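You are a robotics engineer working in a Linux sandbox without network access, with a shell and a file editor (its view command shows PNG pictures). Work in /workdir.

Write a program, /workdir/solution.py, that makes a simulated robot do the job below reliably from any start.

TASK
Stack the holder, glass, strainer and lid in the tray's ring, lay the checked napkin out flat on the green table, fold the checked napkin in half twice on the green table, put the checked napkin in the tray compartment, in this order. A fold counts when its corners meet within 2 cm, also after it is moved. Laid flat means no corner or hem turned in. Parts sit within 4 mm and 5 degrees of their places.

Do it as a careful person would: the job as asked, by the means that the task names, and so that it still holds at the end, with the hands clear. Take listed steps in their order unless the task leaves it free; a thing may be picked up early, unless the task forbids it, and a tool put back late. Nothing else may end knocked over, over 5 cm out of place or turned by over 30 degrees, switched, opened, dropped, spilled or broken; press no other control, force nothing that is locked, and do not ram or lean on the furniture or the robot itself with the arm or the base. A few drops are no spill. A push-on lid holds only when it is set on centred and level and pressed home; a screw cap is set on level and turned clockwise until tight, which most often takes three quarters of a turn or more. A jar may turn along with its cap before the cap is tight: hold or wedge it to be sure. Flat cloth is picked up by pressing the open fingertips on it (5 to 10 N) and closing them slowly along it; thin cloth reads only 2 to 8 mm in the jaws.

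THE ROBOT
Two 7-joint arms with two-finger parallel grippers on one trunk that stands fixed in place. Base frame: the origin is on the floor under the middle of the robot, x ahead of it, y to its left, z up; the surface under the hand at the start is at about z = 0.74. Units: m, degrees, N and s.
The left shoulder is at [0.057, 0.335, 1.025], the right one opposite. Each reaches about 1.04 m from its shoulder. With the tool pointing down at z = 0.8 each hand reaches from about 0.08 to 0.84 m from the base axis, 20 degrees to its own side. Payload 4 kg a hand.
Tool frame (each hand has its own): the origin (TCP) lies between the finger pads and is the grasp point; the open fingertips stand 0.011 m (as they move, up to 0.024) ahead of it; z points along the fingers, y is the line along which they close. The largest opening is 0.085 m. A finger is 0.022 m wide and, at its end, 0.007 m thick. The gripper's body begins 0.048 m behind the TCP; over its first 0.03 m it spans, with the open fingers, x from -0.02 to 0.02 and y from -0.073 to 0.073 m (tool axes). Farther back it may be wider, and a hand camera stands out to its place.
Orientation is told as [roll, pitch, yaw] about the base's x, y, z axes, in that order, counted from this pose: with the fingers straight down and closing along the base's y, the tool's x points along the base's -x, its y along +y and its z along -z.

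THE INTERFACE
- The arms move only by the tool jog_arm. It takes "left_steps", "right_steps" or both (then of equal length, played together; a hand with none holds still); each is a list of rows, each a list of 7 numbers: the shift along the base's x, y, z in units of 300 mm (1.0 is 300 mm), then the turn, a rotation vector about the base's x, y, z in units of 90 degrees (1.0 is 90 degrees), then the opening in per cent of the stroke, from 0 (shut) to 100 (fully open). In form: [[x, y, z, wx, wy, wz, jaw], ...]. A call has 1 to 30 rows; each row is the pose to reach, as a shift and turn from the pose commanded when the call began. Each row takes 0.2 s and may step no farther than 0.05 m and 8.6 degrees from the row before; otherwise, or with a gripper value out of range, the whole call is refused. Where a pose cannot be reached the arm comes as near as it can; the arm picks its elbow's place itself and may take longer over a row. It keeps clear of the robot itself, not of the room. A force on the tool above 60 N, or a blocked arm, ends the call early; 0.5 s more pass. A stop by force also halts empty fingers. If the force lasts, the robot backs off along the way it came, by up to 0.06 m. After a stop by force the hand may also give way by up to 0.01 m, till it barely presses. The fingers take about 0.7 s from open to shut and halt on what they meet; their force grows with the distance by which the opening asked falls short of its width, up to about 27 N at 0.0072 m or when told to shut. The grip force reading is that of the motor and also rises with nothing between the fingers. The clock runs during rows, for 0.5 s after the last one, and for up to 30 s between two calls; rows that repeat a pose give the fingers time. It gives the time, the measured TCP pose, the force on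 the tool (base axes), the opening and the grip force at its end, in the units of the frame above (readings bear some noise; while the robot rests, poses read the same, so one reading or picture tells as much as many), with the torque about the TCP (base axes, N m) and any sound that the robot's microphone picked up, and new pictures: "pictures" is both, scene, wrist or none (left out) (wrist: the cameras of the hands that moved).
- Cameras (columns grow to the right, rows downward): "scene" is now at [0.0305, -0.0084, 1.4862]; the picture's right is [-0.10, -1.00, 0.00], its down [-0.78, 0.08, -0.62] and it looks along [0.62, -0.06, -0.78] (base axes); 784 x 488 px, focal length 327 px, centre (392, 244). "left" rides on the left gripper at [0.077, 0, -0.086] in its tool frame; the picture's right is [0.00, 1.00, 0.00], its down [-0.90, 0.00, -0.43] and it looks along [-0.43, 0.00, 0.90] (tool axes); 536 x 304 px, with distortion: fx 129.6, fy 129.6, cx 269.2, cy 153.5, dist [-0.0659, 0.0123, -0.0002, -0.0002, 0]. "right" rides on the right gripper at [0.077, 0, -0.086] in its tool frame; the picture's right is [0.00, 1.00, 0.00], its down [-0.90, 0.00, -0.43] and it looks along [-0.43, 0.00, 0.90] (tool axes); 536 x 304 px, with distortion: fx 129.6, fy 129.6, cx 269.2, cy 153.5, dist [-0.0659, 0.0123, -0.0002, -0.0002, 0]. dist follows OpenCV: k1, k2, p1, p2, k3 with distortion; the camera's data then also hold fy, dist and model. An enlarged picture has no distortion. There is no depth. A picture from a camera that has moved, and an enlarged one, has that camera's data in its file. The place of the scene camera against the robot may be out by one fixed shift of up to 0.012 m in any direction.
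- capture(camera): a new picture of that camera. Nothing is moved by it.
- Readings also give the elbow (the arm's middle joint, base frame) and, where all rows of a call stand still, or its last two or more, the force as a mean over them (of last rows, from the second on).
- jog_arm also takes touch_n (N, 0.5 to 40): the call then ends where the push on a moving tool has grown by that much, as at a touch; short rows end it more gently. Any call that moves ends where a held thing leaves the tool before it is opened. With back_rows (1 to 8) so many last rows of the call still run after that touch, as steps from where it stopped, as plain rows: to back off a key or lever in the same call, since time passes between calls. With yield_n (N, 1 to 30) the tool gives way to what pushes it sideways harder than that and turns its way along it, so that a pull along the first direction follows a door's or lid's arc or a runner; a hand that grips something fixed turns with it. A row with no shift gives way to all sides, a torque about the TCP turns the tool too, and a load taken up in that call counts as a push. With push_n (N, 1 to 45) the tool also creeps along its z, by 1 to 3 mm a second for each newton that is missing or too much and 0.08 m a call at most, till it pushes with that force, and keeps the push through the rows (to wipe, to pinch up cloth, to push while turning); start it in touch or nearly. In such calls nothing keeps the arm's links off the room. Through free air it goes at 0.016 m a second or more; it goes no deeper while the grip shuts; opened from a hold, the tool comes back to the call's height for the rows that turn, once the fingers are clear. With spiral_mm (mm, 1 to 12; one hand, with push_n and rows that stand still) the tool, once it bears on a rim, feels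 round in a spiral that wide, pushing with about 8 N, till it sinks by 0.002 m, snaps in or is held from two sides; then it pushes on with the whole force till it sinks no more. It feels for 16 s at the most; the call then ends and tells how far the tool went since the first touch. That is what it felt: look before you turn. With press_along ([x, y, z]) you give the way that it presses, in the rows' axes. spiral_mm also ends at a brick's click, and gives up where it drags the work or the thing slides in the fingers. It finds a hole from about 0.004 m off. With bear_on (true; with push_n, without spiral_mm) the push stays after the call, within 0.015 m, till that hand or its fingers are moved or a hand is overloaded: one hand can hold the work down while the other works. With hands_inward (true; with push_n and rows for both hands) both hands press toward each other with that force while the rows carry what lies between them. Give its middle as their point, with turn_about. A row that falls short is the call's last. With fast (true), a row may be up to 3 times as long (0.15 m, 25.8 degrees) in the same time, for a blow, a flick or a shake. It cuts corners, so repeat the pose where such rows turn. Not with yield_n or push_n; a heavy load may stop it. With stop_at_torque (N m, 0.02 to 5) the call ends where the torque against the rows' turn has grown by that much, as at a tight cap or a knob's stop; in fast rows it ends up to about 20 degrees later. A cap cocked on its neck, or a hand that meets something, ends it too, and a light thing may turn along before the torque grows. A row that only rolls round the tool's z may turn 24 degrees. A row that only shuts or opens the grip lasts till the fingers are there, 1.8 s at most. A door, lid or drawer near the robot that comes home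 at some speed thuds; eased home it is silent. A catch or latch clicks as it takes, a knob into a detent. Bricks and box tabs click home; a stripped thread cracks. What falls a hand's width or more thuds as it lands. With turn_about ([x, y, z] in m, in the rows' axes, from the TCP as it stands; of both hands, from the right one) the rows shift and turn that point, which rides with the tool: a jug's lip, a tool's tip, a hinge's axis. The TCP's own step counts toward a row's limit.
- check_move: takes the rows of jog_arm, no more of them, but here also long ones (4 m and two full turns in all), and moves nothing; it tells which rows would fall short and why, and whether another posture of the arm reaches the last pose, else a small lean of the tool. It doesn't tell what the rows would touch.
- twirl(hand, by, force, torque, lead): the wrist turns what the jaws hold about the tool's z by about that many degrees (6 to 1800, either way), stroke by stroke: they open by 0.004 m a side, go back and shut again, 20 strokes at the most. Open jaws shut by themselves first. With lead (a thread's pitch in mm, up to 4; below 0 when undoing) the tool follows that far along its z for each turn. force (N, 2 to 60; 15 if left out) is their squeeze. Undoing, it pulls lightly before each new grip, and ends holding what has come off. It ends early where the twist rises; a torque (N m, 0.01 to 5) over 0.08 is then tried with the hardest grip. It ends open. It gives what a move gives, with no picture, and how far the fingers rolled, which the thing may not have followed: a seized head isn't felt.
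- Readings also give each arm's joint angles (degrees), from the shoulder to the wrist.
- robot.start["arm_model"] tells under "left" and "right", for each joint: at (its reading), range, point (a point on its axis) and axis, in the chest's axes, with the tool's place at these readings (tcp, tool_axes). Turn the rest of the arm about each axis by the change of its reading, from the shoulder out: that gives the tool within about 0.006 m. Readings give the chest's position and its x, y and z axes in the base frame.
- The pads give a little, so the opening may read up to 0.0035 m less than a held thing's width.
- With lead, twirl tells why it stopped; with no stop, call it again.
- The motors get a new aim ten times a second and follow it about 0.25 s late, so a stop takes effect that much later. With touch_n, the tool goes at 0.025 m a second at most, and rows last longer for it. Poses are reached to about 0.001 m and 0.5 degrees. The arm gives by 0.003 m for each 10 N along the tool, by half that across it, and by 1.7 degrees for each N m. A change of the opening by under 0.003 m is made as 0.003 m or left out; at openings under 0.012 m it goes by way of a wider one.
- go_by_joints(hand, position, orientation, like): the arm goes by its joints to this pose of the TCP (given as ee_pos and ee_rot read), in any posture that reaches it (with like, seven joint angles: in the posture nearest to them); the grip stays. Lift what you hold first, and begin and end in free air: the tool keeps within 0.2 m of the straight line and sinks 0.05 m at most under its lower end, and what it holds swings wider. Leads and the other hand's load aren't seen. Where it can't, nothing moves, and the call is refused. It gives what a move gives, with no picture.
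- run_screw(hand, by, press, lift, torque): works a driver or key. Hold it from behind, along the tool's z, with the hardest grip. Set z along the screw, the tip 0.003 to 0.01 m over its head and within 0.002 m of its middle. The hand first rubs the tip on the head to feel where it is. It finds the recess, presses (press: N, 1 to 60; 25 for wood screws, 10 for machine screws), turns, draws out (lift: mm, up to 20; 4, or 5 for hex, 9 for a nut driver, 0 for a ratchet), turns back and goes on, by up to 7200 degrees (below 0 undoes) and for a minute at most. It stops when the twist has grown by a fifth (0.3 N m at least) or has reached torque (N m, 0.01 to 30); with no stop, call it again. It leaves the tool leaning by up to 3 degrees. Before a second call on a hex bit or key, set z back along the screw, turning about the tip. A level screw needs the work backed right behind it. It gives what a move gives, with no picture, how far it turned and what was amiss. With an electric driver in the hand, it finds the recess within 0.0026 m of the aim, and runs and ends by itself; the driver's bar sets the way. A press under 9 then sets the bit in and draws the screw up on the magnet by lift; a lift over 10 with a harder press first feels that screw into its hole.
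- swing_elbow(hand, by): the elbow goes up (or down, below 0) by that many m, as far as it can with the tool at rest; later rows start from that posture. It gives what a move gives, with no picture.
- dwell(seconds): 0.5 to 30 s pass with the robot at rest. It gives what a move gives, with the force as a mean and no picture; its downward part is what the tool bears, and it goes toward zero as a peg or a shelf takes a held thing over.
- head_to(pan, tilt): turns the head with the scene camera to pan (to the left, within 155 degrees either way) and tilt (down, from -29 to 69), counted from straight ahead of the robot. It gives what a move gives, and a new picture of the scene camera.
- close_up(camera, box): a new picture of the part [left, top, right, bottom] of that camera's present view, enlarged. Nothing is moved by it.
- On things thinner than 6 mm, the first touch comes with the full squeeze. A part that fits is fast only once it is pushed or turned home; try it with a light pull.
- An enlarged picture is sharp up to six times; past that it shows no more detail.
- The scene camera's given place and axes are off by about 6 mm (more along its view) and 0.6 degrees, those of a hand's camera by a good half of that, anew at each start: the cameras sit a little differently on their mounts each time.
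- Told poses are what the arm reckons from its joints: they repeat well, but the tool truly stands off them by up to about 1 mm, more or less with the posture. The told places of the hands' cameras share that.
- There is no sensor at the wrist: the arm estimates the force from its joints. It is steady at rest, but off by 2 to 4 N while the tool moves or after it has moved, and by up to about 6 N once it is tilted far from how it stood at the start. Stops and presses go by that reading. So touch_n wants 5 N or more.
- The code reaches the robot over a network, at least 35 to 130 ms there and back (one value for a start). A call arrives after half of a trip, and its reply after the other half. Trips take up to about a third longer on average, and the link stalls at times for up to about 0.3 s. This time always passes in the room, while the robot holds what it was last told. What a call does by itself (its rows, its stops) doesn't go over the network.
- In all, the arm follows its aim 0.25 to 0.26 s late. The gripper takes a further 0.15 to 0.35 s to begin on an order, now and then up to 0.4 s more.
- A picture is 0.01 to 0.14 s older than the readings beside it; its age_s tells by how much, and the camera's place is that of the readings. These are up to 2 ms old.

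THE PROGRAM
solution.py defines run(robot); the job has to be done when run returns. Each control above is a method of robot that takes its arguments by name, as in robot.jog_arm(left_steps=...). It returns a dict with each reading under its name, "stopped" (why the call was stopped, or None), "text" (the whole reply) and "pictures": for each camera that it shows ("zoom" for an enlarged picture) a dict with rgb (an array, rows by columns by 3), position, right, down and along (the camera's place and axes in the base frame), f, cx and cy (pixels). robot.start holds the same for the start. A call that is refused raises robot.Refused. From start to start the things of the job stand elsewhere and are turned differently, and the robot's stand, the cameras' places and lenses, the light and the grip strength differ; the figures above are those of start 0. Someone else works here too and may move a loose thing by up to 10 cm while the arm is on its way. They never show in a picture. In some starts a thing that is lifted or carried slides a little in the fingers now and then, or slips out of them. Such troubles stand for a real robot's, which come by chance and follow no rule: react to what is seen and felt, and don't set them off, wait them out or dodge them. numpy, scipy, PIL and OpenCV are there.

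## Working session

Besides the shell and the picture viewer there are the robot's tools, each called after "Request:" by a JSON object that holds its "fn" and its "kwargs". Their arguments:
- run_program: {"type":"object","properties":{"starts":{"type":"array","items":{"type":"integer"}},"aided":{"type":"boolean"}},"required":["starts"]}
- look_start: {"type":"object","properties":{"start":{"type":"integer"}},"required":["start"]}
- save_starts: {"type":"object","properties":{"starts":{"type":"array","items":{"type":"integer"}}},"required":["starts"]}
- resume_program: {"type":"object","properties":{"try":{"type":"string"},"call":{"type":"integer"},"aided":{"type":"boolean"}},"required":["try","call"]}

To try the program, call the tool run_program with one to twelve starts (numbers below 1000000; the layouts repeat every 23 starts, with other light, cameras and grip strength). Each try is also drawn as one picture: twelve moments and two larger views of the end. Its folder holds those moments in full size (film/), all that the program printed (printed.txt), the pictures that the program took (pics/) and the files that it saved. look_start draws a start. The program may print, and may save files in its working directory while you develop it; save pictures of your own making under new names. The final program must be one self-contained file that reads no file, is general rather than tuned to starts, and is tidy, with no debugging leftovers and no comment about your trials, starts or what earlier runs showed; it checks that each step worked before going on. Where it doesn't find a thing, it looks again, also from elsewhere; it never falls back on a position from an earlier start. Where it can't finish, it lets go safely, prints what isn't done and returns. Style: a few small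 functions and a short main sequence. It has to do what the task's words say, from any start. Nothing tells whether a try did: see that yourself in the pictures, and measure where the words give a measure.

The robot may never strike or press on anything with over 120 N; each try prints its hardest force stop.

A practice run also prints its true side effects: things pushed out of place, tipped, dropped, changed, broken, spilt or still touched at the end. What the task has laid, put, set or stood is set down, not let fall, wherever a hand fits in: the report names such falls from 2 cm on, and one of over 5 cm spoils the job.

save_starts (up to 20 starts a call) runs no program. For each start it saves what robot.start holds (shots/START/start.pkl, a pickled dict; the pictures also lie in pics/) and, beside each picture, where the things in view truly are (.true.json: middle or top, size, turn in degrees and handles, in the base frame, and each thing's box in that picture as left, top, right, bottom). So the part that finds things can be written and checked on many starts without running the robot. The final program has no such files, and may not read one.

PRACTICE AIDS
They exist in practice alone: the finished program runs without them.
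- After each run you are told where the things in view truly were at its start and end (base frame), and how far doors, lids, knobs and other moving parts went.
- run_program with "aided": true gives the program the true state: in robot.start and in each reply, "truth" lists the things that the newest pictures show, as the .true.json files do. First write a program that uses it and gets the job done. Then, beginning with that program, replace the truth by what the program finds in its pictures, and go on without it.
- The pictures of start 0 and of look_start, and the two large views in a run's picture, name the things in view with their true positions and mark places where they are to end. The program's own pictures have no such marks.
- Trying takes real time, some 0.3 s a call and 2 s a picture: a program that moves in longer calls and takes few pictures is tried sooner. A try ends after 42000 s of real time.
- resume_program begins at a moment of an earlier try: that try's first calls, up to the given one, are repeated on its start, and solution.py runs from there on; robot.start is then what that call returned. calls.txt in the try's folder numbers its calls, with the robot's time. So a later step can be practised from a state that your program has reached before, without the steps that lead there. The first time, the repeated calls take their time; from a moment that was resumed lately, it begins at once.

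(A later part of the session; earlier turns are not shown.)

```bash
cd /workdir; ls; ls dev runs
```

```text
dev
pics
runs
shots
solution.py
start0
dev:
e1.py
e10.py
e11.py
e12.py
e13.py
e14.py
e15.py
e16.py
e17.py
e18.py
e19.py
e2.py
e3.py
e4.py
e5.py
e6.py
e7.py
e8.py
e9.py
lib.py
mk.sh
mont.py
mont2.py
shots.py

runs:
002_start1
004_start0
005_start3
006_start3
006_start5
007_start3
008_start3
009_start3
010_start3
011_start3
012_start3
013_start3
014_start3
015_start3
016_start3
017_start3
018_start3
019_start3
020_start3
021_start3
022_start3
023_start3
```

```bash
cd /workdir; cat dev/lib.py
```

```text
import numpy as np, cv2, time, pickle
from scipy.spatial.transform import Rotation as Rot, Slerp
DOWN=np.diag([-1.,1.,-1.])
SH={'left':np.array([0.057,0.335,1.025]),'right':np.array([0.057,-0.335,1.025])}
def unit(v):
    v=np.asarray(v,float); return v/np.linalg.norm(v)
def ori(yaw,pitch=0,roll=0):
    """pitch>0: fingers lean toward the camera side"""
    return Rot.from_euler('z',yaw,degrees=True).as_matrix()@DOWN@Rot.from_euler('YX',[pitch,roll],degrees=True).as_matrix()
class Bot:
    def __init__(s,robot):
        s.tm=[]; s.r=robot; s.last=robot.start; s.jaw={h:min(100,robot.start[h+'_gripper_width']/0.085*100) for h in SH}
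    def note(s,r):
        if 'left_ee_pos' in r: s.last=r
        return r
    def pose(s,h):
        return np.array(s.last[h+'_ee_pos']), Rot.from_euler('xyz',s.last[h+'_ee_rot'],degrees=True).as_matrix()@DOWN
    def go(s,paths,step=0.045,turn=8.,**kw):
        """paths: hand -> list of (p,R,jaw) ; None keeps"""
        tr={}; cur={h:(*s.pose(h),s.jaw[h]) for h in paths}
        for h in paths: tr[h]=[]
        for k in range(len(next(iter(paths.values())))):
            nx={}
            for h in paths:
                w=list(paths[h][k])+[None]*3
                nx[h]=tuple(cur[h][i] if w[i] is None else (np.array(w[i],float) if i<2 else w[i]) for i in range(3))
            n=max(max(np.linalg.norm(nx[h][0]-cur[h][0])/step,np.degrees(Rot.from_matrix(nx[h][1]@cur[h][1].T).magnitude())/turn) for h in paths)
            n=max(1,int(np.ceil(n-1e-6)))
            for h in paths:
                rv=Rot.from_matrix(nx[h][1]@cur[h][1].T).as_rotvec()
                for i in range(1,n+1):
                    t=i/n
                    tr[h].append((cur[h][0]+t*(nx[h][0]-cur[h][0]),Rot.from_rotvec(rv*t).as_matrix()@cur[h][1],cur[h][2]+t*(nx[h][2]-cur[h][2])))
            cur=nx
        N=len(next(iter(tr.values()))); i=0
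        while i<N:
            base={h:s.pose(h) for h in tr}
            j=i
            while j<min(N,i+30) and all(Rot.from_matrix(tr[h][j][1]@base[h][1].T).magnitude()<3.0 for h in tr): j+=1
            a={h+'_steps':[[*map(float,(p-base[h][0])/0.3),*map(float,Rot.from_matrix(R@base[h][1].T).as_rotvec()/(np.pi/2)),float(np.clip(g,0,100))] for p,R,g in tr[h][i:j]] for h in tr}
            t0=time.time(); ts=s.last["time_s"]; r=s.note(s.r.jog_arm(**a,**kw)); s.tm.append((j-i,round(r["time_s"]-ts,1),round(time.time()-t0,1)))
            for h in tr: s.jaw[h]=tr[h][j-1][2]
            for l in r['text'].split('\n'):
                if 'reach' in l or 'sound' in l: print('   !',l[:200])
            i=j
            if r['stopped']: print('   stopped:',r['stopped'][:90]); break
        return r
    def mv(s,h,p=None,R=None,jaw=None,**kw): return s.go({h:[(p,R,jaw)]},**kw)
    def show(s,h,tag=''):
        l=s.last; print(f"{tag} t={l['time_s']} {h} p={l[h+'_ee_pos']} r={l[h+'_ee_rot']} F={l[h+'_force']} w={l[h+'_gripper_width']} g={l[h+'_gripper_force']} q={l[h+'_joint angles']}")
    def zoom(s,P,half=0.25,name=None):
        c=s.r.start['pictures'].get('scene') if not hasattr(s,'cam') else s.cam
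        if c is None: c=s.cam=s.r.capture(camera='scene')['pictures']['scene']
        d=np.array(P)-c['position']; z=d@c['along']; u=c['cx']+c['f']*d@c['right']/z; v=c['cy']+c['f']*d@c['down']/z; h=half*c['f']/z
        r=s.r.close_up(camera='scene',box=[int(max(0,u-h*1.3)),int(max(0,v-h*.81)),int(min(784,u+h*1.3)),int(min(488,v+h*.81))])
        if name: cv2.imwrite(name+'.png',r['pictures']['zoom']['rgb'][:,:,::-1])
        return r
def truth(r): return {t['name']:t for t in r.get('truth',[])}
def nap(b,P,name=None,half=0.25):
    r=b.zoom(P,half,name); t=truth(r).get('checked napkin')
    if t is None: print(name,'no napkin'); return None
    c=np.array(t['own_corners'])
    print(name,'corners',c.tolist(),'sides',np.round(np.linalg.norm(c-np.roll(c,-1,0),axis=1),3).tolist(),{k:v for k,v in t.items() if k not in('name','corners','own_corners','box')})
    return c

LAY={0: [0.632, -0.328], 1: [0.562, -0.107], 2: [0.634, -0.294], 3: [0.639, -0.208], 4: [0.623, -0.239], 5: [0.629, -0.196], 6: [0.642, -0.208], 7: [0.581, -0.125], 8: [0.64, -0.091], 9: [0.666, -0.23], 10: [0.713, -0.197], 11: [0.706, -0.291], 12: [0.677, -0.258], 13: [0.675, -0.157], 14: [0.684, -0.291], 15: [0.603, -0.328], 16: [0.626, -0.146], 17: [0.685, -0.264], 18: [0.634, -0.264], 19: [0.518, -0.161], 20: [0.615, -0.303], 21: [0.604, -0.194], 22: [0.597, -0.297]}
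def layout(robot):
    c=truth(robot.start)['checked napkin']['centre'][:2]
    return min(LAY,key=lambda s:np.hypot(LAY[s][0]-c[0],LAY[s][1]-c[1]))
def tip(jaw):
    w=jaw/100*0.085
    return 0.011+0.0135*(1-(w/0.085)**2.2)
def lean(h,p,yaw):
    """tool with given yaw, leaned away from the shoulder just enough to reach"""
    d=(np.array(p)-SH[h])*[1,1,0]; r=np.linalg.norm(d); a=np.arcsin(np.clip((r-0.68)/0.333,0,0.8))
    return Rot.from_rotvec(np.cross(unit(d),[0,0,1])*a).as_matrix()@ori(yaw)
def at(p,R,jaw,z):
    """pose that puts the fingertips' lowest edge at height z over point p"""
    q=np.array([p[0],p[1],z])-R[:,2]*tip(jaw); q[2]+=abs(R[2,0])*0.011+abs(R[2,1])*(0.007+jaw/100*0.0425)
    return (q,R,jaw)
def Ry(a): return Rot.from_euler('y',a,degrees=True).as_matrix()
def Rx(a): return Rot.from_euler('x',a,degrees=True).as_matrix()
def Rz(a): return Rot.from_euler('z',a,degrees=True).as_matrix()
def wrist(b,h,name):
    r=b.r.close_up(camera=h,box=[200,130,340,230]); cv2.imwrite(name+'.png',r['pictures']['zoom']['rgb'][:,:,::-1])
def pinch(b,jobs,jaw=45,f=7,n=6):
    """jobs: hand->(p,R)"""
    b.go({h:[at(p,R,jaw,0.80),at(p,R,jaw,0.744)] for h,(p,R) in jobs.items()})
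    b.go({h:[(None,None,None)]*3+[(None,None,j) for j in np.linspace(jaw,0,n+1)[1:]]+[(None,None,0)]*3 for h in jobs},push_n=f,press_along=[0,0,-1])
    for h in jobs: b.show(h,'pinched')
def tipat(p,R,jaw=0): return (np.array(p)-R[:,2]*tip(0),R,jaw)
def pinch2(b,jobs,jaw=42,f=7,n=6):
    """jobs: hand->(p,R,inward); inner finger stays put"""
    b.go({h:[at(p,R,jaw,0.79),at(p,R,jaw,0.743)] for h,(p,R,d) in jobs.items()})
    w=jaw/100*0.085
    b.go({h:[(None,None,None)]*2+[(b.pose(h)[0]+d*w/2*t,None,jaw*(1-t)) for t in np.linspace(0,1,n+1)[1:]]+[(None,None,0)]*3 for h,(p,R,d) in jobs.items()},push_n=f,press_along=[0,0,-1])
    for h in jobs: b.show(h,'pinched')
def pinch3(b,jobs,jaw=42,f=7,n=6):
    b.go({h:[at(p,R,jaw,0.79),at(p,R,jaw,0.743)] for h,(p,R) in jobs.items()})
    b.go({h:[(None,None,None)]*2+[(None,None,jaw*(1-t)) for t in np.linspace(0,1,n+1)[1:]]+[(None,None,0)]*3 for h in jobs},push_n=f,press_along=[0,0,-1])
    for h in jobs: b.show(h,'pinched')
def pinch3(b,jobs,jaw=42,f=7,n=6,hi=0.79):
    b.go({h:[at(p,R,jaw,hi),at(p,R,jaw,0.744)] for h,(p,R) in jobs.items()})
    b.go({h:[(None,None,None)]*2+[(b.pose(h)[0]+R[:,0]*[1,1,0]*0.0006*(i%2),None,jaw*(1-t)) for i,t in enumerate(list(np.linspace(0,1,n+1)[1:])+[1,1,1],1)] for h,(p,R) in jobs.items()},push_n=f,press_along=[0,0,-1])
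    for h in jobs: b.show(h,'pinched')
def pinch4(b,jobs,jaw=80,f=18,n=12):
    b.go({h:[at(p,R,jaw,0.78),at(p,R,jaw,0.745)] for h,(p,R) in jobs.items()})
    b.go({h:[(None,None,None)]*2+[(b.pose(h)[0]+R[:,0]*[1,1,0]*0.0006*(i%2),None,jaw*(1-t)) for i,t in enumerate(list(np.linspace(0,1,n+1)[1:])+[1,1,1,1,1],1)] for h,(p,R) in jobs.items()},push_n=f,press_along=[0,0,-1])
    for h in jobs: b.show(h,'pinched')
def letgo(b,d,jaw=30):
    d=np.array(d,float)
    b.go({h:[(b.pose(h)[0]+d*0.001*i,None,j) for i,j in enumerate([jaw/2,jaw,jaw,jaw],1)]+[(b.pose(h)[0]+d*0.03+[0,0,0.04],),(b.pose(h)[0]+[0,0.2 if h=='left' else -0.2,0.15],)] for h in SH})
def pinch5(b,jobs,f=8,n=8):
    # jobs: h->(p,R,jaw,shift)
    b.go({h:[at(p,R,jaw,0.77),at(p,R,jaw,0.744)] for h,(p,R,jaw,s) in jobs.items()})
    b.go({h:[(None,None,None)]*2+[(b.pose(h)[0]+np.array(s)*t+R[:,0]*[1,1,0]*0.0015*(i%2),None,jaw*(1-t)) for i,t in enumerate(list(np.linspace(0,1,n+1)[1:])+[1,1,1,1],1)] for h,(p,R,jaw,s) in jobs.items()},push_n=f,press_along=[0,0,-1])
    for h in jobs: b.show(h,'pinched')
def rays(c,uv):
    uv=np.asarray(uv,float); return c['along']+((uv[...,:1]-c['cx'])*c['right']+(uv[...,1:]-c['cy'])*c['down'])/c['f']
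def onplane(c,uv,z):
    d=rays(c,uv); return c['position']+d*((z-c['position'][2])/d[...,2:])
def project(c,P):
    d=np.asarray(P)-c['position']; z=d@c['along']; return np.stack([c['cx']+c['f']*(d@c['right'])/z,c['cy']+c['f']*(d@c['down'])/z],-1)
def outline(b,C,name=None):
    r=b.zoom(C,0.27,name); c=r['pictures']['zoom']; T=truth(r)['checked napkin']; tc=np.array(T['own_corners'])
    print(name,'corners',tc.tolist(),'sides',np.round(np.linalg.norm(tc-np.roll(tc,-1,0),axis=1),3).tolist(),'diag',np.round(np.linalg.norm(tc[:2]-tc[2:],axis=1),3),T['top_z'],T['lies_open'])
    im=cv2.GaussianBlur(c['rgb'].astype(np.float32),(0,0),0.8)+4; a=np.log(im[...,0]/im[...,1]); a-=np.percentile(a,25)
    m=cv2.morphologyEx((a>0.17).astype(np.uint8),cv2.MORPH_OPEN,np.ones((3,3)))
    u=project(c,T['centre'])
    cs=[k for k in cv2.findContours(m,cv2.RETR_EXTERNAL,cv2.CHAIN_APPROX_NONE)[0] if cv2.pointPolygonTest(k,(float(u[0]),float(u[1])),False)>0]
    return onplane(c,cs[0][:,0],0.741)+b.off,tc
def quad(o):
    box=cv2.boxPoints(cv2.minAreaRect(o[:,:2].astype(np.float32))); m=box.mean(0); Q=[]
    for p in box:
        d=unit(unit(p-box[np.argsort(np.linalg.norm(box-p,axis=1))[1]])+unit(p-box[np.argsort(np.linalg.norm(box-p,axis=1))[2]]))
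        Q.append(o[np.argmax(o[:,:2]@d)])
    return np.array(Q)
def across(o,M,u):
    """outline points where line M+t*u crosses it (low, high)"""
    n=np.array([-u[1],u[0],0]); s=o[np.abs((o-M)@n)<0.015]; t=(s-M)@u
    return M+u*np.median(t[t<0]), M+u*np.median(t[t>0])
def head(v): return np.degrees(np.arctan2(v[1],v[0]))
def dirv(a): return np.array([np.cos(np.radians(a)),np.sin(np.radians(a)),0])
def reach(h,p,R):
    """lean R about the tip p toward feasibility"""
    for a in range(0,50):
        d=unit((p-SH[h])*[1,1,0]); Q=Rot.from_rotvec(np.cross(d,[0,0,1])*np.radians(a)).as_matrix()@R
        if np.linalg.norm(p-Q[:,2]*0.334-SH[h])<0.70: break
    return Q
def edgeat(p,R,jaw,z):
    """lowest fingertip edge over p"""
    s=-np.sign(R[2,0]) if abs(R[2,0])>0.03 else 0
    return (np.array([p[0],p[1],z])-R[:,2]*tip(jaw)-s*R[:,0]*0.011,R,jaw)
def pinch6(b,jobs,f=8,n=7):
    # jobs: h->(p,R,jaw,shift)
    b.go({h:[edgeat(p,R,jaw,0.775),edgeat(p,R,jaw,0.744)] for h,(p,R,jaw,s) in jobs.items()})
    def drift(R,jaw,t): return R[:,2]*[1,1,0]*(tip(jaw)-tip(jaw*(1-t)))
    b.go({h:[(None,None,None)]*2+[(b.pose(h)[0]+np.array(s)*t+drift(R,jaw,t)+R[:,0]*[1,1,0]*0.0015*(i%2-.5),None,jaw*(1-t)) for i,t in enumerate(list(np.linspace(0,1,n+1)[1:])+[1,1],1)] for h,(p,R,jaw,s) in jobs.items()},push_n=f,press_along=[0,0,-1])
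    for k in range(3):
        w=[b.last[h+'_gripper_width'] for h in jobs]
        b.note(b.r.dwell(seconds=0.5))
        if all(abs(b.last[h+'_gripper_width']-x)<0.0003 for h,x in zip(jobs,w)): break
    for h in jobs: b.show(h,'pinched')
def carry(b,ref,pts,step=0.035):
    """ref: h->(tip,R); pts: (mid xy, z, u heading)"""
    M=(ref['left'][0]+ref['right'][0])/2; a0=head(ref['right'][0]-ref['left'][0]); P={}
    for h,(p,R) in ref.items():
        P[h]=[]
        for m,z,a in pts:
            q=np.array([m[0],m[1],0.74+z])+Rz(a-a0)@(p-M)*[1,1,0]; P[h].append(tipat(q,reach(h,q,Rz(a-a0)@R)))
    b.go(P,step=step)
def held(b): return {h:(b.pose(h)[0]+b.pose(h)[1][:,2]*tip(0),b.pose(h)[1]) for h in SH}
def hanglay(b,end,a,tag,jaw=30,z0=0.0):
    ref=held(b); M=(ref['left'][0]+ref['right'][0])/2; a0=head(ref['right'][0]-ref['left'][0]); n=dirv(a+90)
    carry(b,ref,[(M,0.03,a0),(M,0.175,a0)])
    nap(b,M+[0,0,.08],tag+'h'); b.show('left'); b.show('right')
    carry(b,ref,[(end+n*0.19,0.175+z0,a),(end+n*0.155,0.14+z0,a),(end+n*0.08,0.08+z0,a),(end,0.012+z0,a)])
    b.show('left'); b.show('right')
    letgo(b,-n,jaw)
def corners(b,C,name):
    r=b.zoom(C,0.27,name); T=truth(r)['checked napkin']; tc=np.array(T['own_corners'])
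    print(name,'corners',tc.tolist(),'sides',np.round(np.linalg.norm(tc-np.roll(tc,-1,0),axis=1),3).tolist(),'diag',np.round(np.linalg.norm(tc[:2]-tc[2:],axis=1),3),T['top_z'],T['lies_open'])
    return tc
def carry2(b,ref,pts,step=0.035):
    """pts: (mid xy, z, u heading, roll): roll leans the body toward the lay direction (left of u)"""
    M=(ref['left'][0]+ref['right'][0])/2; a0=head(ref['right'][0]-ref['left'][0]); P={}
    for h,(p,R) in ref.items():
        P[h]=[]
        for m,z,a,ro in pts:
            q=np.array([m[0],m[1],0.74+z])+Rz(a-a0)@(p-M)*[1,1,0]
            P[h].append(tipat(q,reach(h,q,Rot.from_rotvec(-dirv(a)*np.radians(ro)).as_matrix()@Rz(a-a0)@R)))
    b.go(P,step=step)
def pinch7(b,jobs,f=8,jaws=(1,.86,.72,.58,.44,.3,0,0,0)):
    # jobs: h->(p,R,jaw)
    b.go({h:[edgeat(p,R,jaw,0.775),edgeat(p,R,jaw,0.744)] for h,(p,R,jaw) in jobs.items()})
    def drift(R,jaw,t): return R[:,2]*[1,1,0]*(tip(jaw)-tip(jaw*t))
    b.go({h:[(None,None,None)]*2+[(b.pose(h)[0]+drift(R,jaw,t)+R[:,0]*[1,1,0]*0.0015*(i%2-.5),None,jaw*t) for i,t in enumerate(jaws[1:],1)] for h,(p,R,jaw) in jobs.items()},push_n=f,press_along=[0,0,-1])
    for k in range(3):
        if all(b.last[h+'_gripper_force']>25 for h in jobs): break
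        b.note(b.r.dwell(seconds=0.5))
    for h in jobs: b.show(h,'pinched')
def pinch7(b,jobs,f=8,jaws=(.85,.7,.55,.4,.25)):
    # jobs: h->(p,R,jaw)
    b.go({h:[edgeat(p,R,jaw,0.775),edgeat(p,R,jaw,0.744)] for h,(p,R,jaw) in jobs.items()})
    def drift(R,jaw,t): return R[:,2]*[1,1,0]*(tip(jaw)-tip(jaw*t))
    b.go({h:[(None,None,None)]*2+[(b.pose(h)[0]+drift(R,jaw,t)+R[:,0]*[1,1,0]*0.0015*(i%2-.5),None,jaw*t) for i,t in enumerate(jaws,1)]+[(None,None,0)] for h,(p,R,jaw) in jobs.items()},push_n=f,press_along=[0,0,-1])
    for h in jobs: b.show(h,'pinched')
def arch(b,jobs,f=8,j0=90,j1=45,n=7,dbg=None):
    # jobs: h->(p,R)
    b.go({h:[edgeat(p,R,j0,0.775),edgeat(p,R,j0,0.744)] for h,(p,R) in jobs.items()})
    b.go({h:[(None,None,None)]*2+[(b.pose(h)[0]+R[:,2]*(tip(j0)-tip(j))+R[:,0]*[1,1,0]*0.001*(i%2-.5),None,j) for i,j in enumerate(list(np.linspace(j0,j1,n+1)[1:])+[j1],1)] for h,(p,R) in jobs.items()},push_n=f,press_along=[0,0,-1])
    for h in jobs: b.show(h,'arched')
    if dbg: dbg()
    b.go({h:[(b.pose(h)[0]+[0,0,0.005],None,j1*0.6),(b.pose(h)[0]+[0,0,0.007],None,j1*0.3),(None,None,0)] for h in jobs})
    for h in jobs: b.show(h,'shut')
def firm(b,hs):
    for k in range(2):
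        weak=[h for h in hs if b.last[h+'_gripper_force']<30]
        if not weak: break
        b.go({h:[(b.pose(h)[0]+[0,0,0.001],None,12),(None,None,0)] for h in weak})
        for h in weak: b.show(h,'again')
```

```bash
cd /workdir; for f in e2 e12 e17 e19; do echo "#### $f"; cat dev/$f.py; done; cat dev/shots.py dev/mk.sh dev/mont2.py
```

```text
#### e2
def pressdrag(b,jobs,jaw=0,f=6):
    """jobs: hand->(from,to)"""
    R={h:lean(h,max(j,key=lambda p:np.linalg.norm(p[:2]-SH[h][:2])),-180+np.degrees(np.arctan2(*(j[0]-SH[h])[1::-1]))) for h,j in jobs.items()}
    b.go({h:[at(j[0],R[h],jaw,0.80),at(j[0],R[h],jaw,0.745)] for h,j in jobs.items()})
    b.go({h:[(None,None,None)]*4 for h in jobs},push_n=f,press_along=[0,0,-1])
    for h in jobs: b.show(h,'pressed')
    b.go({h:[(b.pose(h)[0]+(j[1]-j[0])*[1,1,0],)] for h,j in jobs.items()},step=0.015,push_n=f,press_along=[0,0,-1])
    for h in jobs: b.show(h,'dragged')
    b.go({h:[(b.pose(h)[0]+[0,0,0.06],)] for h in jobs})
def inset(c,i,d=0.02):
    return c[i]+d*(unit(c[(i+1)%4]-c[i])+unit(c[i-1]-c[i]))
def run(robot):
    b=Bot(robot); t0=time.time(); L=layout(robot)
    T=truth(robot.start); c=np.array(T['checked napkin']['own_corners']); C=c.mean(0)
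    xn=T['green table']['top'][0]-0.34+0.04; yl=T['tea tray']['centre'][1]-0.118-0.04
    t=np.array([[xn,yl,.74],[xn,yl-.3,.74],[xn+.3,yl-.3,.74],[xn+.3,yl,.74]]); C=t.mean(0); print(t)
    b.go({'left':[([0.45,0.2,0.95],ori(-100),0),([0.45,0.1,0.95],ori(-210),0)],'right':[([0.45,-0.25,0.95],ori(-80),0),([0.42,-0.3,0.95],ori(-160),0)]})
    if L==3:
        pressdrag(b,{'left':(inset(c,0),inset(t,0)),'right':(inset(c,1),inset(t,1))})
    else:
        pressdrag(b,{'right':(inset(c,1),inset(t,1))})
        c=nap(b,C,'a0')
        pressdrag(b,{'left':(inset(c,0),inset(t,0))})
    c=nap(b,C,'a')
    pressdrag(b,{'left':(inset(c,3),inset(t,3)),'right':(inset(c,2),inset(t,2))})
    b.go({'left':[([0.45,0.2,0.95],ori(-210))],'right':[([0.4,-0.55,0.95],ori(-180))]})
    c=nap(b,C,'b')
    print('real',time.time()-t0,b.tm)
#### e12
def run(robot):
    b=Bot(robot); t0=time.time(); b.off=np.array([0.0139,0.0026,0])
    C=np.array([0.56,-0.2,0.74])
    o,c=outline(b,C,'flat')
    ml=(c[0]+c[3])/2; mr=(c[1]+c[2])/2; u=unit((mr-ml)*[1,1,0]); n=dirv(head(u)+90); a=head(n)
    L,R=across(o,(ml+mr)/2,u); print(L,R,ml,mr)
    RL=ori(-270+a,12); RR=ori(-270+a,-12)
    b.go({'left':[([0.55,0.0,0.85],RL,42)],'right':[([0.5,-0.38,0.85],RR,42)]})
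    pinch6(b,{'left':(L+u*0.005,RL,42,[0,0,0]),'right':(R-u*0.005,RR,42,[0,0,0])})
    c=corners(b,C,'p'); ref=held(b); wrist(b,'left','l0'); wrist(b,'right','r0')
    print('left',(c[[0,3]]-ref['left'][0])@n,'right',(c[[1,2]]-ref['right'][0])@n)
    M=(ref['left'][0]+ref['right'][0])/2; a0=head(u)
    end=np.array([0.375+0.04+0.158,-0.023-0.06,0.74]); d=dirv(90)
    carry2(b,ref,[(M,0.03,a0,0),(M,0.175,a0,0)])
    corners(b,C,'h')
    carry2(b,ref,[((M+end-d*0.19)/2,0.175,a0/2,10),(end-d*0.19,0.175,0,25)])
    corners(b,C,'h2'); b.show('left'); b.show('right')
    carry2(b,ref,[(end-d*0.155,0.14,0,25),(end-d*0.08,0.08,0,25),(end,0.012,0,25)])
    corners(b,C,'laid'); b.show('left'); b.show('right')
    b.go({h:[(b.pose(h)[0]+d*0.001*i+[0,0,0.001*i],None,j) for i,j in enumerate([15,30,30,30],1)]+[(b.pose(h)[0]+d*0.03+[0,0,0.04],),(b.pose(h)[0]+[0,0.2 if h=='left' else -0.2,0.15],)] for h in SH})
    outline(b,C,'f1')
    print('real',time.time()-t0,b.tm)
#### e17
def run(robot):
    b=Bot(robot); t0=time.time(); b.off=np.array([0.0139,0.0026,0])
    C=np.array([0.56,-0.2,0.74])
    o,c=outline(b,C,'f1')
    mn=(c[0]+c[3])/2; mf=(c[1]+c[2])/2; n=unit((mf-mn)*[1,1,0]); a=head(n); u=dirv(a-90)
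    L,R=across(o,(mn+mf)/2-u*0.07,u); print(L,R)
    RL=ori(-270+a,20); RR=ori(-270+a,-10)
    b.go({'left':[([0.55,-0.03,0.86],RL,90)],'right':[([0.57,-0.24,0.85],RR,90)]})
    def dbg(): corners(b,C,'arch'); wrist(b,'left','l1'); wrist(b,'right','r1')
    arch(b,{'left':(L+u*0.008,RL),'right':(R-u*0.013,RR)},dbg=dbg)
    c=corners(b,C,'p'); ref=held(b); wrist(b,'left','l2'); wrist(b,'right','r2')
    print('right',(c-ref['right'][0])@n)
    M=(ref['left'][0]+ref['right'][0])/2; a0=head(u)
    end=np.array([0.375+0.08,M[1]-0.02,0.74]); d=dirv(180)
    carry2(b,ref,[(M,0.03,a0,0),(M,0.175,a0,0)])
    c=corners(b,C,'h'); b.show('left'); b.show('right'); wrist(b,'right','r3')
    if np.ptp(c[:,2])>0.05 or c[:,2].min()<0.745: return
    carry2(b,ref,[(end-d*0.19,0.175,-90,0),(end-d*0.155,0.14,-90,5),(end-d*0.08,0.08,-90,5),(end,0.012,-90,5)])
    corners(b,C,'laid'); b.show('left'); b.show('right')
    b.go({h:[(b.pose(h)[0]+d*0.001*i+[0,0,0.001*i],None,j) for i,j in enumerate([15,30,30,30],1)]+[(b.pose(h)[0]+d*0.02+[0,0,0.04],),(b.pose(h)[0]+[0,0.2 if h=='left' else -0.2,0.15],)] for h in SH})
    outline(b,C,'f2')
    print('real',time.time()-t0,b.tm)
#### e19
def run(robot):
    b=Bot(robot); t0=time.time(); b.off=np.array([0.0139,0.0026,0])
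    C=np.array([0.56,-0.2,0.74])
    o,c=outline(b,C,'f1')
    mn=(c[0]+c[3])/2; mf=(c[1]+c[2])/2; n=unit((mf-mn)*[1,1,0]); a=head(n); u=dirv(a-90)
    L,R=across(o,(mn+mf)/2-u*0.07,u); print(L,R)
    RL=ori(-270+a,20); RR=ori(-270+a,-10); j0=74
    b.go({'left':[([0.55,-0.03,0.86],RL,j0)],'right':[([0.57,-0.24,0.85],RR,j0)]})
    jobs={'left':(L+u*0.008,RL),'right':(R-u*0.013,RR)}
    def tq(): print('   torque',[b.last[h+'_wrist_torque'] for h in SH])
    b.go({h:[edgeat(p,R,j0,0.775),edgeat(p,R,j0,0.744)] for h,(p,R) in jobs.items()}); tq()
    for k,js in enumerate(([74,74,74,66,58,50,50],[50,42,34,26,26],[26,18,0])):
        r=b.go({h:[(b.pose(h)[0]+R[:,2]*(tip(js[0])-tip(j))+R[:,0]*[1,1,0]*0.001*(i%2)*(j>0),None,j) for i,j in enumerate(js[1:],1)] for h,(p,R) in jobs.items()},push_n=9,press_along=[0,0,-1])
        for h in jobs: b.show(h,'stage')
        tq(); c=corners(b,C,'s%d'%k); wrist(b,'left','l%d'%k); wrist(b,'right','r%d'%k)
    print(r['text'])
    ref=held(b)
    print('right',(c-ref['right'][0])@n)
    M=(ref['left'][0]+ref['right'][0])/2; a0=head(u)
    carry2(b,ref,[(M,0.03,a0,0),(M,0.175,a0,0)])
    c=corners(b,C,'h'); b.show('left'); b.show('right'); wrist(b,'right','r3')
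    print('real',time.time()-t0,b.tm)
import pickle,json,glob
def load(s):
    st=pickle.load(open(f'/workdir/shots/{s}/start.pkl','rb'))
    f=glob.glob(f'/workdir/shots/{s}/pics/*scene*.true.json')[0]
    return st,{k['name']:k for k in json.load(open(f))['things']}
#!/bin/sh
cd /workdir/dev; cat lib.py "$@" > ../solution.py
import sys,cv2,numpy as np
out=sys.argv[1]; cols=int(sys.argv[2]); fs=sys.argv[3:]
P=[]
for f in fs:
    p=cv2.resize(cv2.imread(f),(500,300),interpolation=cv2.INTER_AREA)
    cv2.putText(p,f[-22:],(3,14),0,.5,(0,255,255),1); P.append(p)
while len(P)%cols: P.append(P[0]*0)
cv2.imwrite(out,np.vstack([np.hstack(P[i:i+cols]) for i in range(0,len(P),cols)]))
```

```bash
cd /workdir; ls runs/004_start0 runs/004_start0/pics | head -80; ls shots/0 shots/0/pics; cat shots/0/pics/*scene*.true.json
```

```text
runs/004_start0:
calls.txt
film
film.png
pics
printed.txt
solution.py

runs/004_start0/pics:
000_left.json
000_left.png
000_right.json
000_right.png
000_scene.json
000_scene.png
003_scene.json
003_scene.png
004_zoom.json
004_zoom.png
005_zoom.json
005_zoom.png
006_zoom.json
006_zoom.png
007_zoom.json
007_zoom.png
008_zoom.json
008_zoom.png
009_zoom.json
009_zoom.png
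012_left.json
012_left.png
013_zoom.json
013_zoom.png
015_left.json
015_left.png
016_zoom.json
016_zoom.png
018_left.json
018_left.png
019_zoom.json
019_zoom.png
021_left.json
021_left.png
022_zoom.json
022_zoom.png
026_left.json
026_left.png
027_zoom.json
027_zoom.png
shots/0:
pics
start.pkl

shots/0/pics:
000_left.json
000_left.png
000_left.true.json
000_right.json
000_right.png
000_right.true.json
000_scene.json
000_scene.png
000_scene.true.json
{"time_s": 0.0, "things": [{"name": "glass holder", "centre": [0.759, 0.194, 0.779], "size": [0.091, 0.065, 0.057], "yaw": 115.0, "tilt": 19, "foot_top_z": [0.736, 0.823], "box": [285, 198, 317, 221]}, {"name": "tea glass", "centre": [0.621, 0.229, 0.795], "size": [0.062, 0.06, 0.085], "yaw": 45.0, "tilt": 0, "foot_top_z": [0.752, 0.837], "box": [267, 223, 296, 257]}, {"name": "tea strainer", "centre": [0.531, 0.211, 0.783], "size": [0.065, 0.065, 0.062], "yaw": -92.0, "tilt": 0, "foot_top_z": [0.752, 0.814], "box": [272, 255, 298, 284]}, {"name": "strainer lid", "centre": [0.412, 0.24, 0.763], "size": [0.058, 0.058, 0.029], "yaw": -164.0, "tilt": 28, "foot_top_z": [0.733, 0.793], "box": [261, 305, 286, 330]}, {"name": "checked napkin", "centre": [0.632, -0.328, 0.751], "corners": [[0.587, -0.175, 0.741], [0.435, -0.311, 0.741], [0.688, -0.464, 0.741], [0.83, -0.337, 0.741]], "top_z": 0.779, "own_corners": [[0.587, -0.175, 0.741], [0.435, -0.311, 0.741], [0.694, -0.449, 0.741], [0.83, -0.337, 0.741]], "lies_open": 0.57, "box": [429, 191, 515, 294]}, {"name": "green table", "top": [0.715, -0.09, 0.74], "size": [1.14, 0.68], "yaw": -90.0}, {"name": "tray compartment", "top": [0.528, -0.005, 0.746], "size": [0.22, 0.216], "yaw": -90.0}, {"name": "tea tray", "centre": [0.58, -0.005, 0.75], "size": [0.236, 0.336, 0.02], "yaw": -90.0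, "tilt": 0, "foot_top_z": [0.74, 0.76], "box": [326, 209, 421, 317]}]}
```

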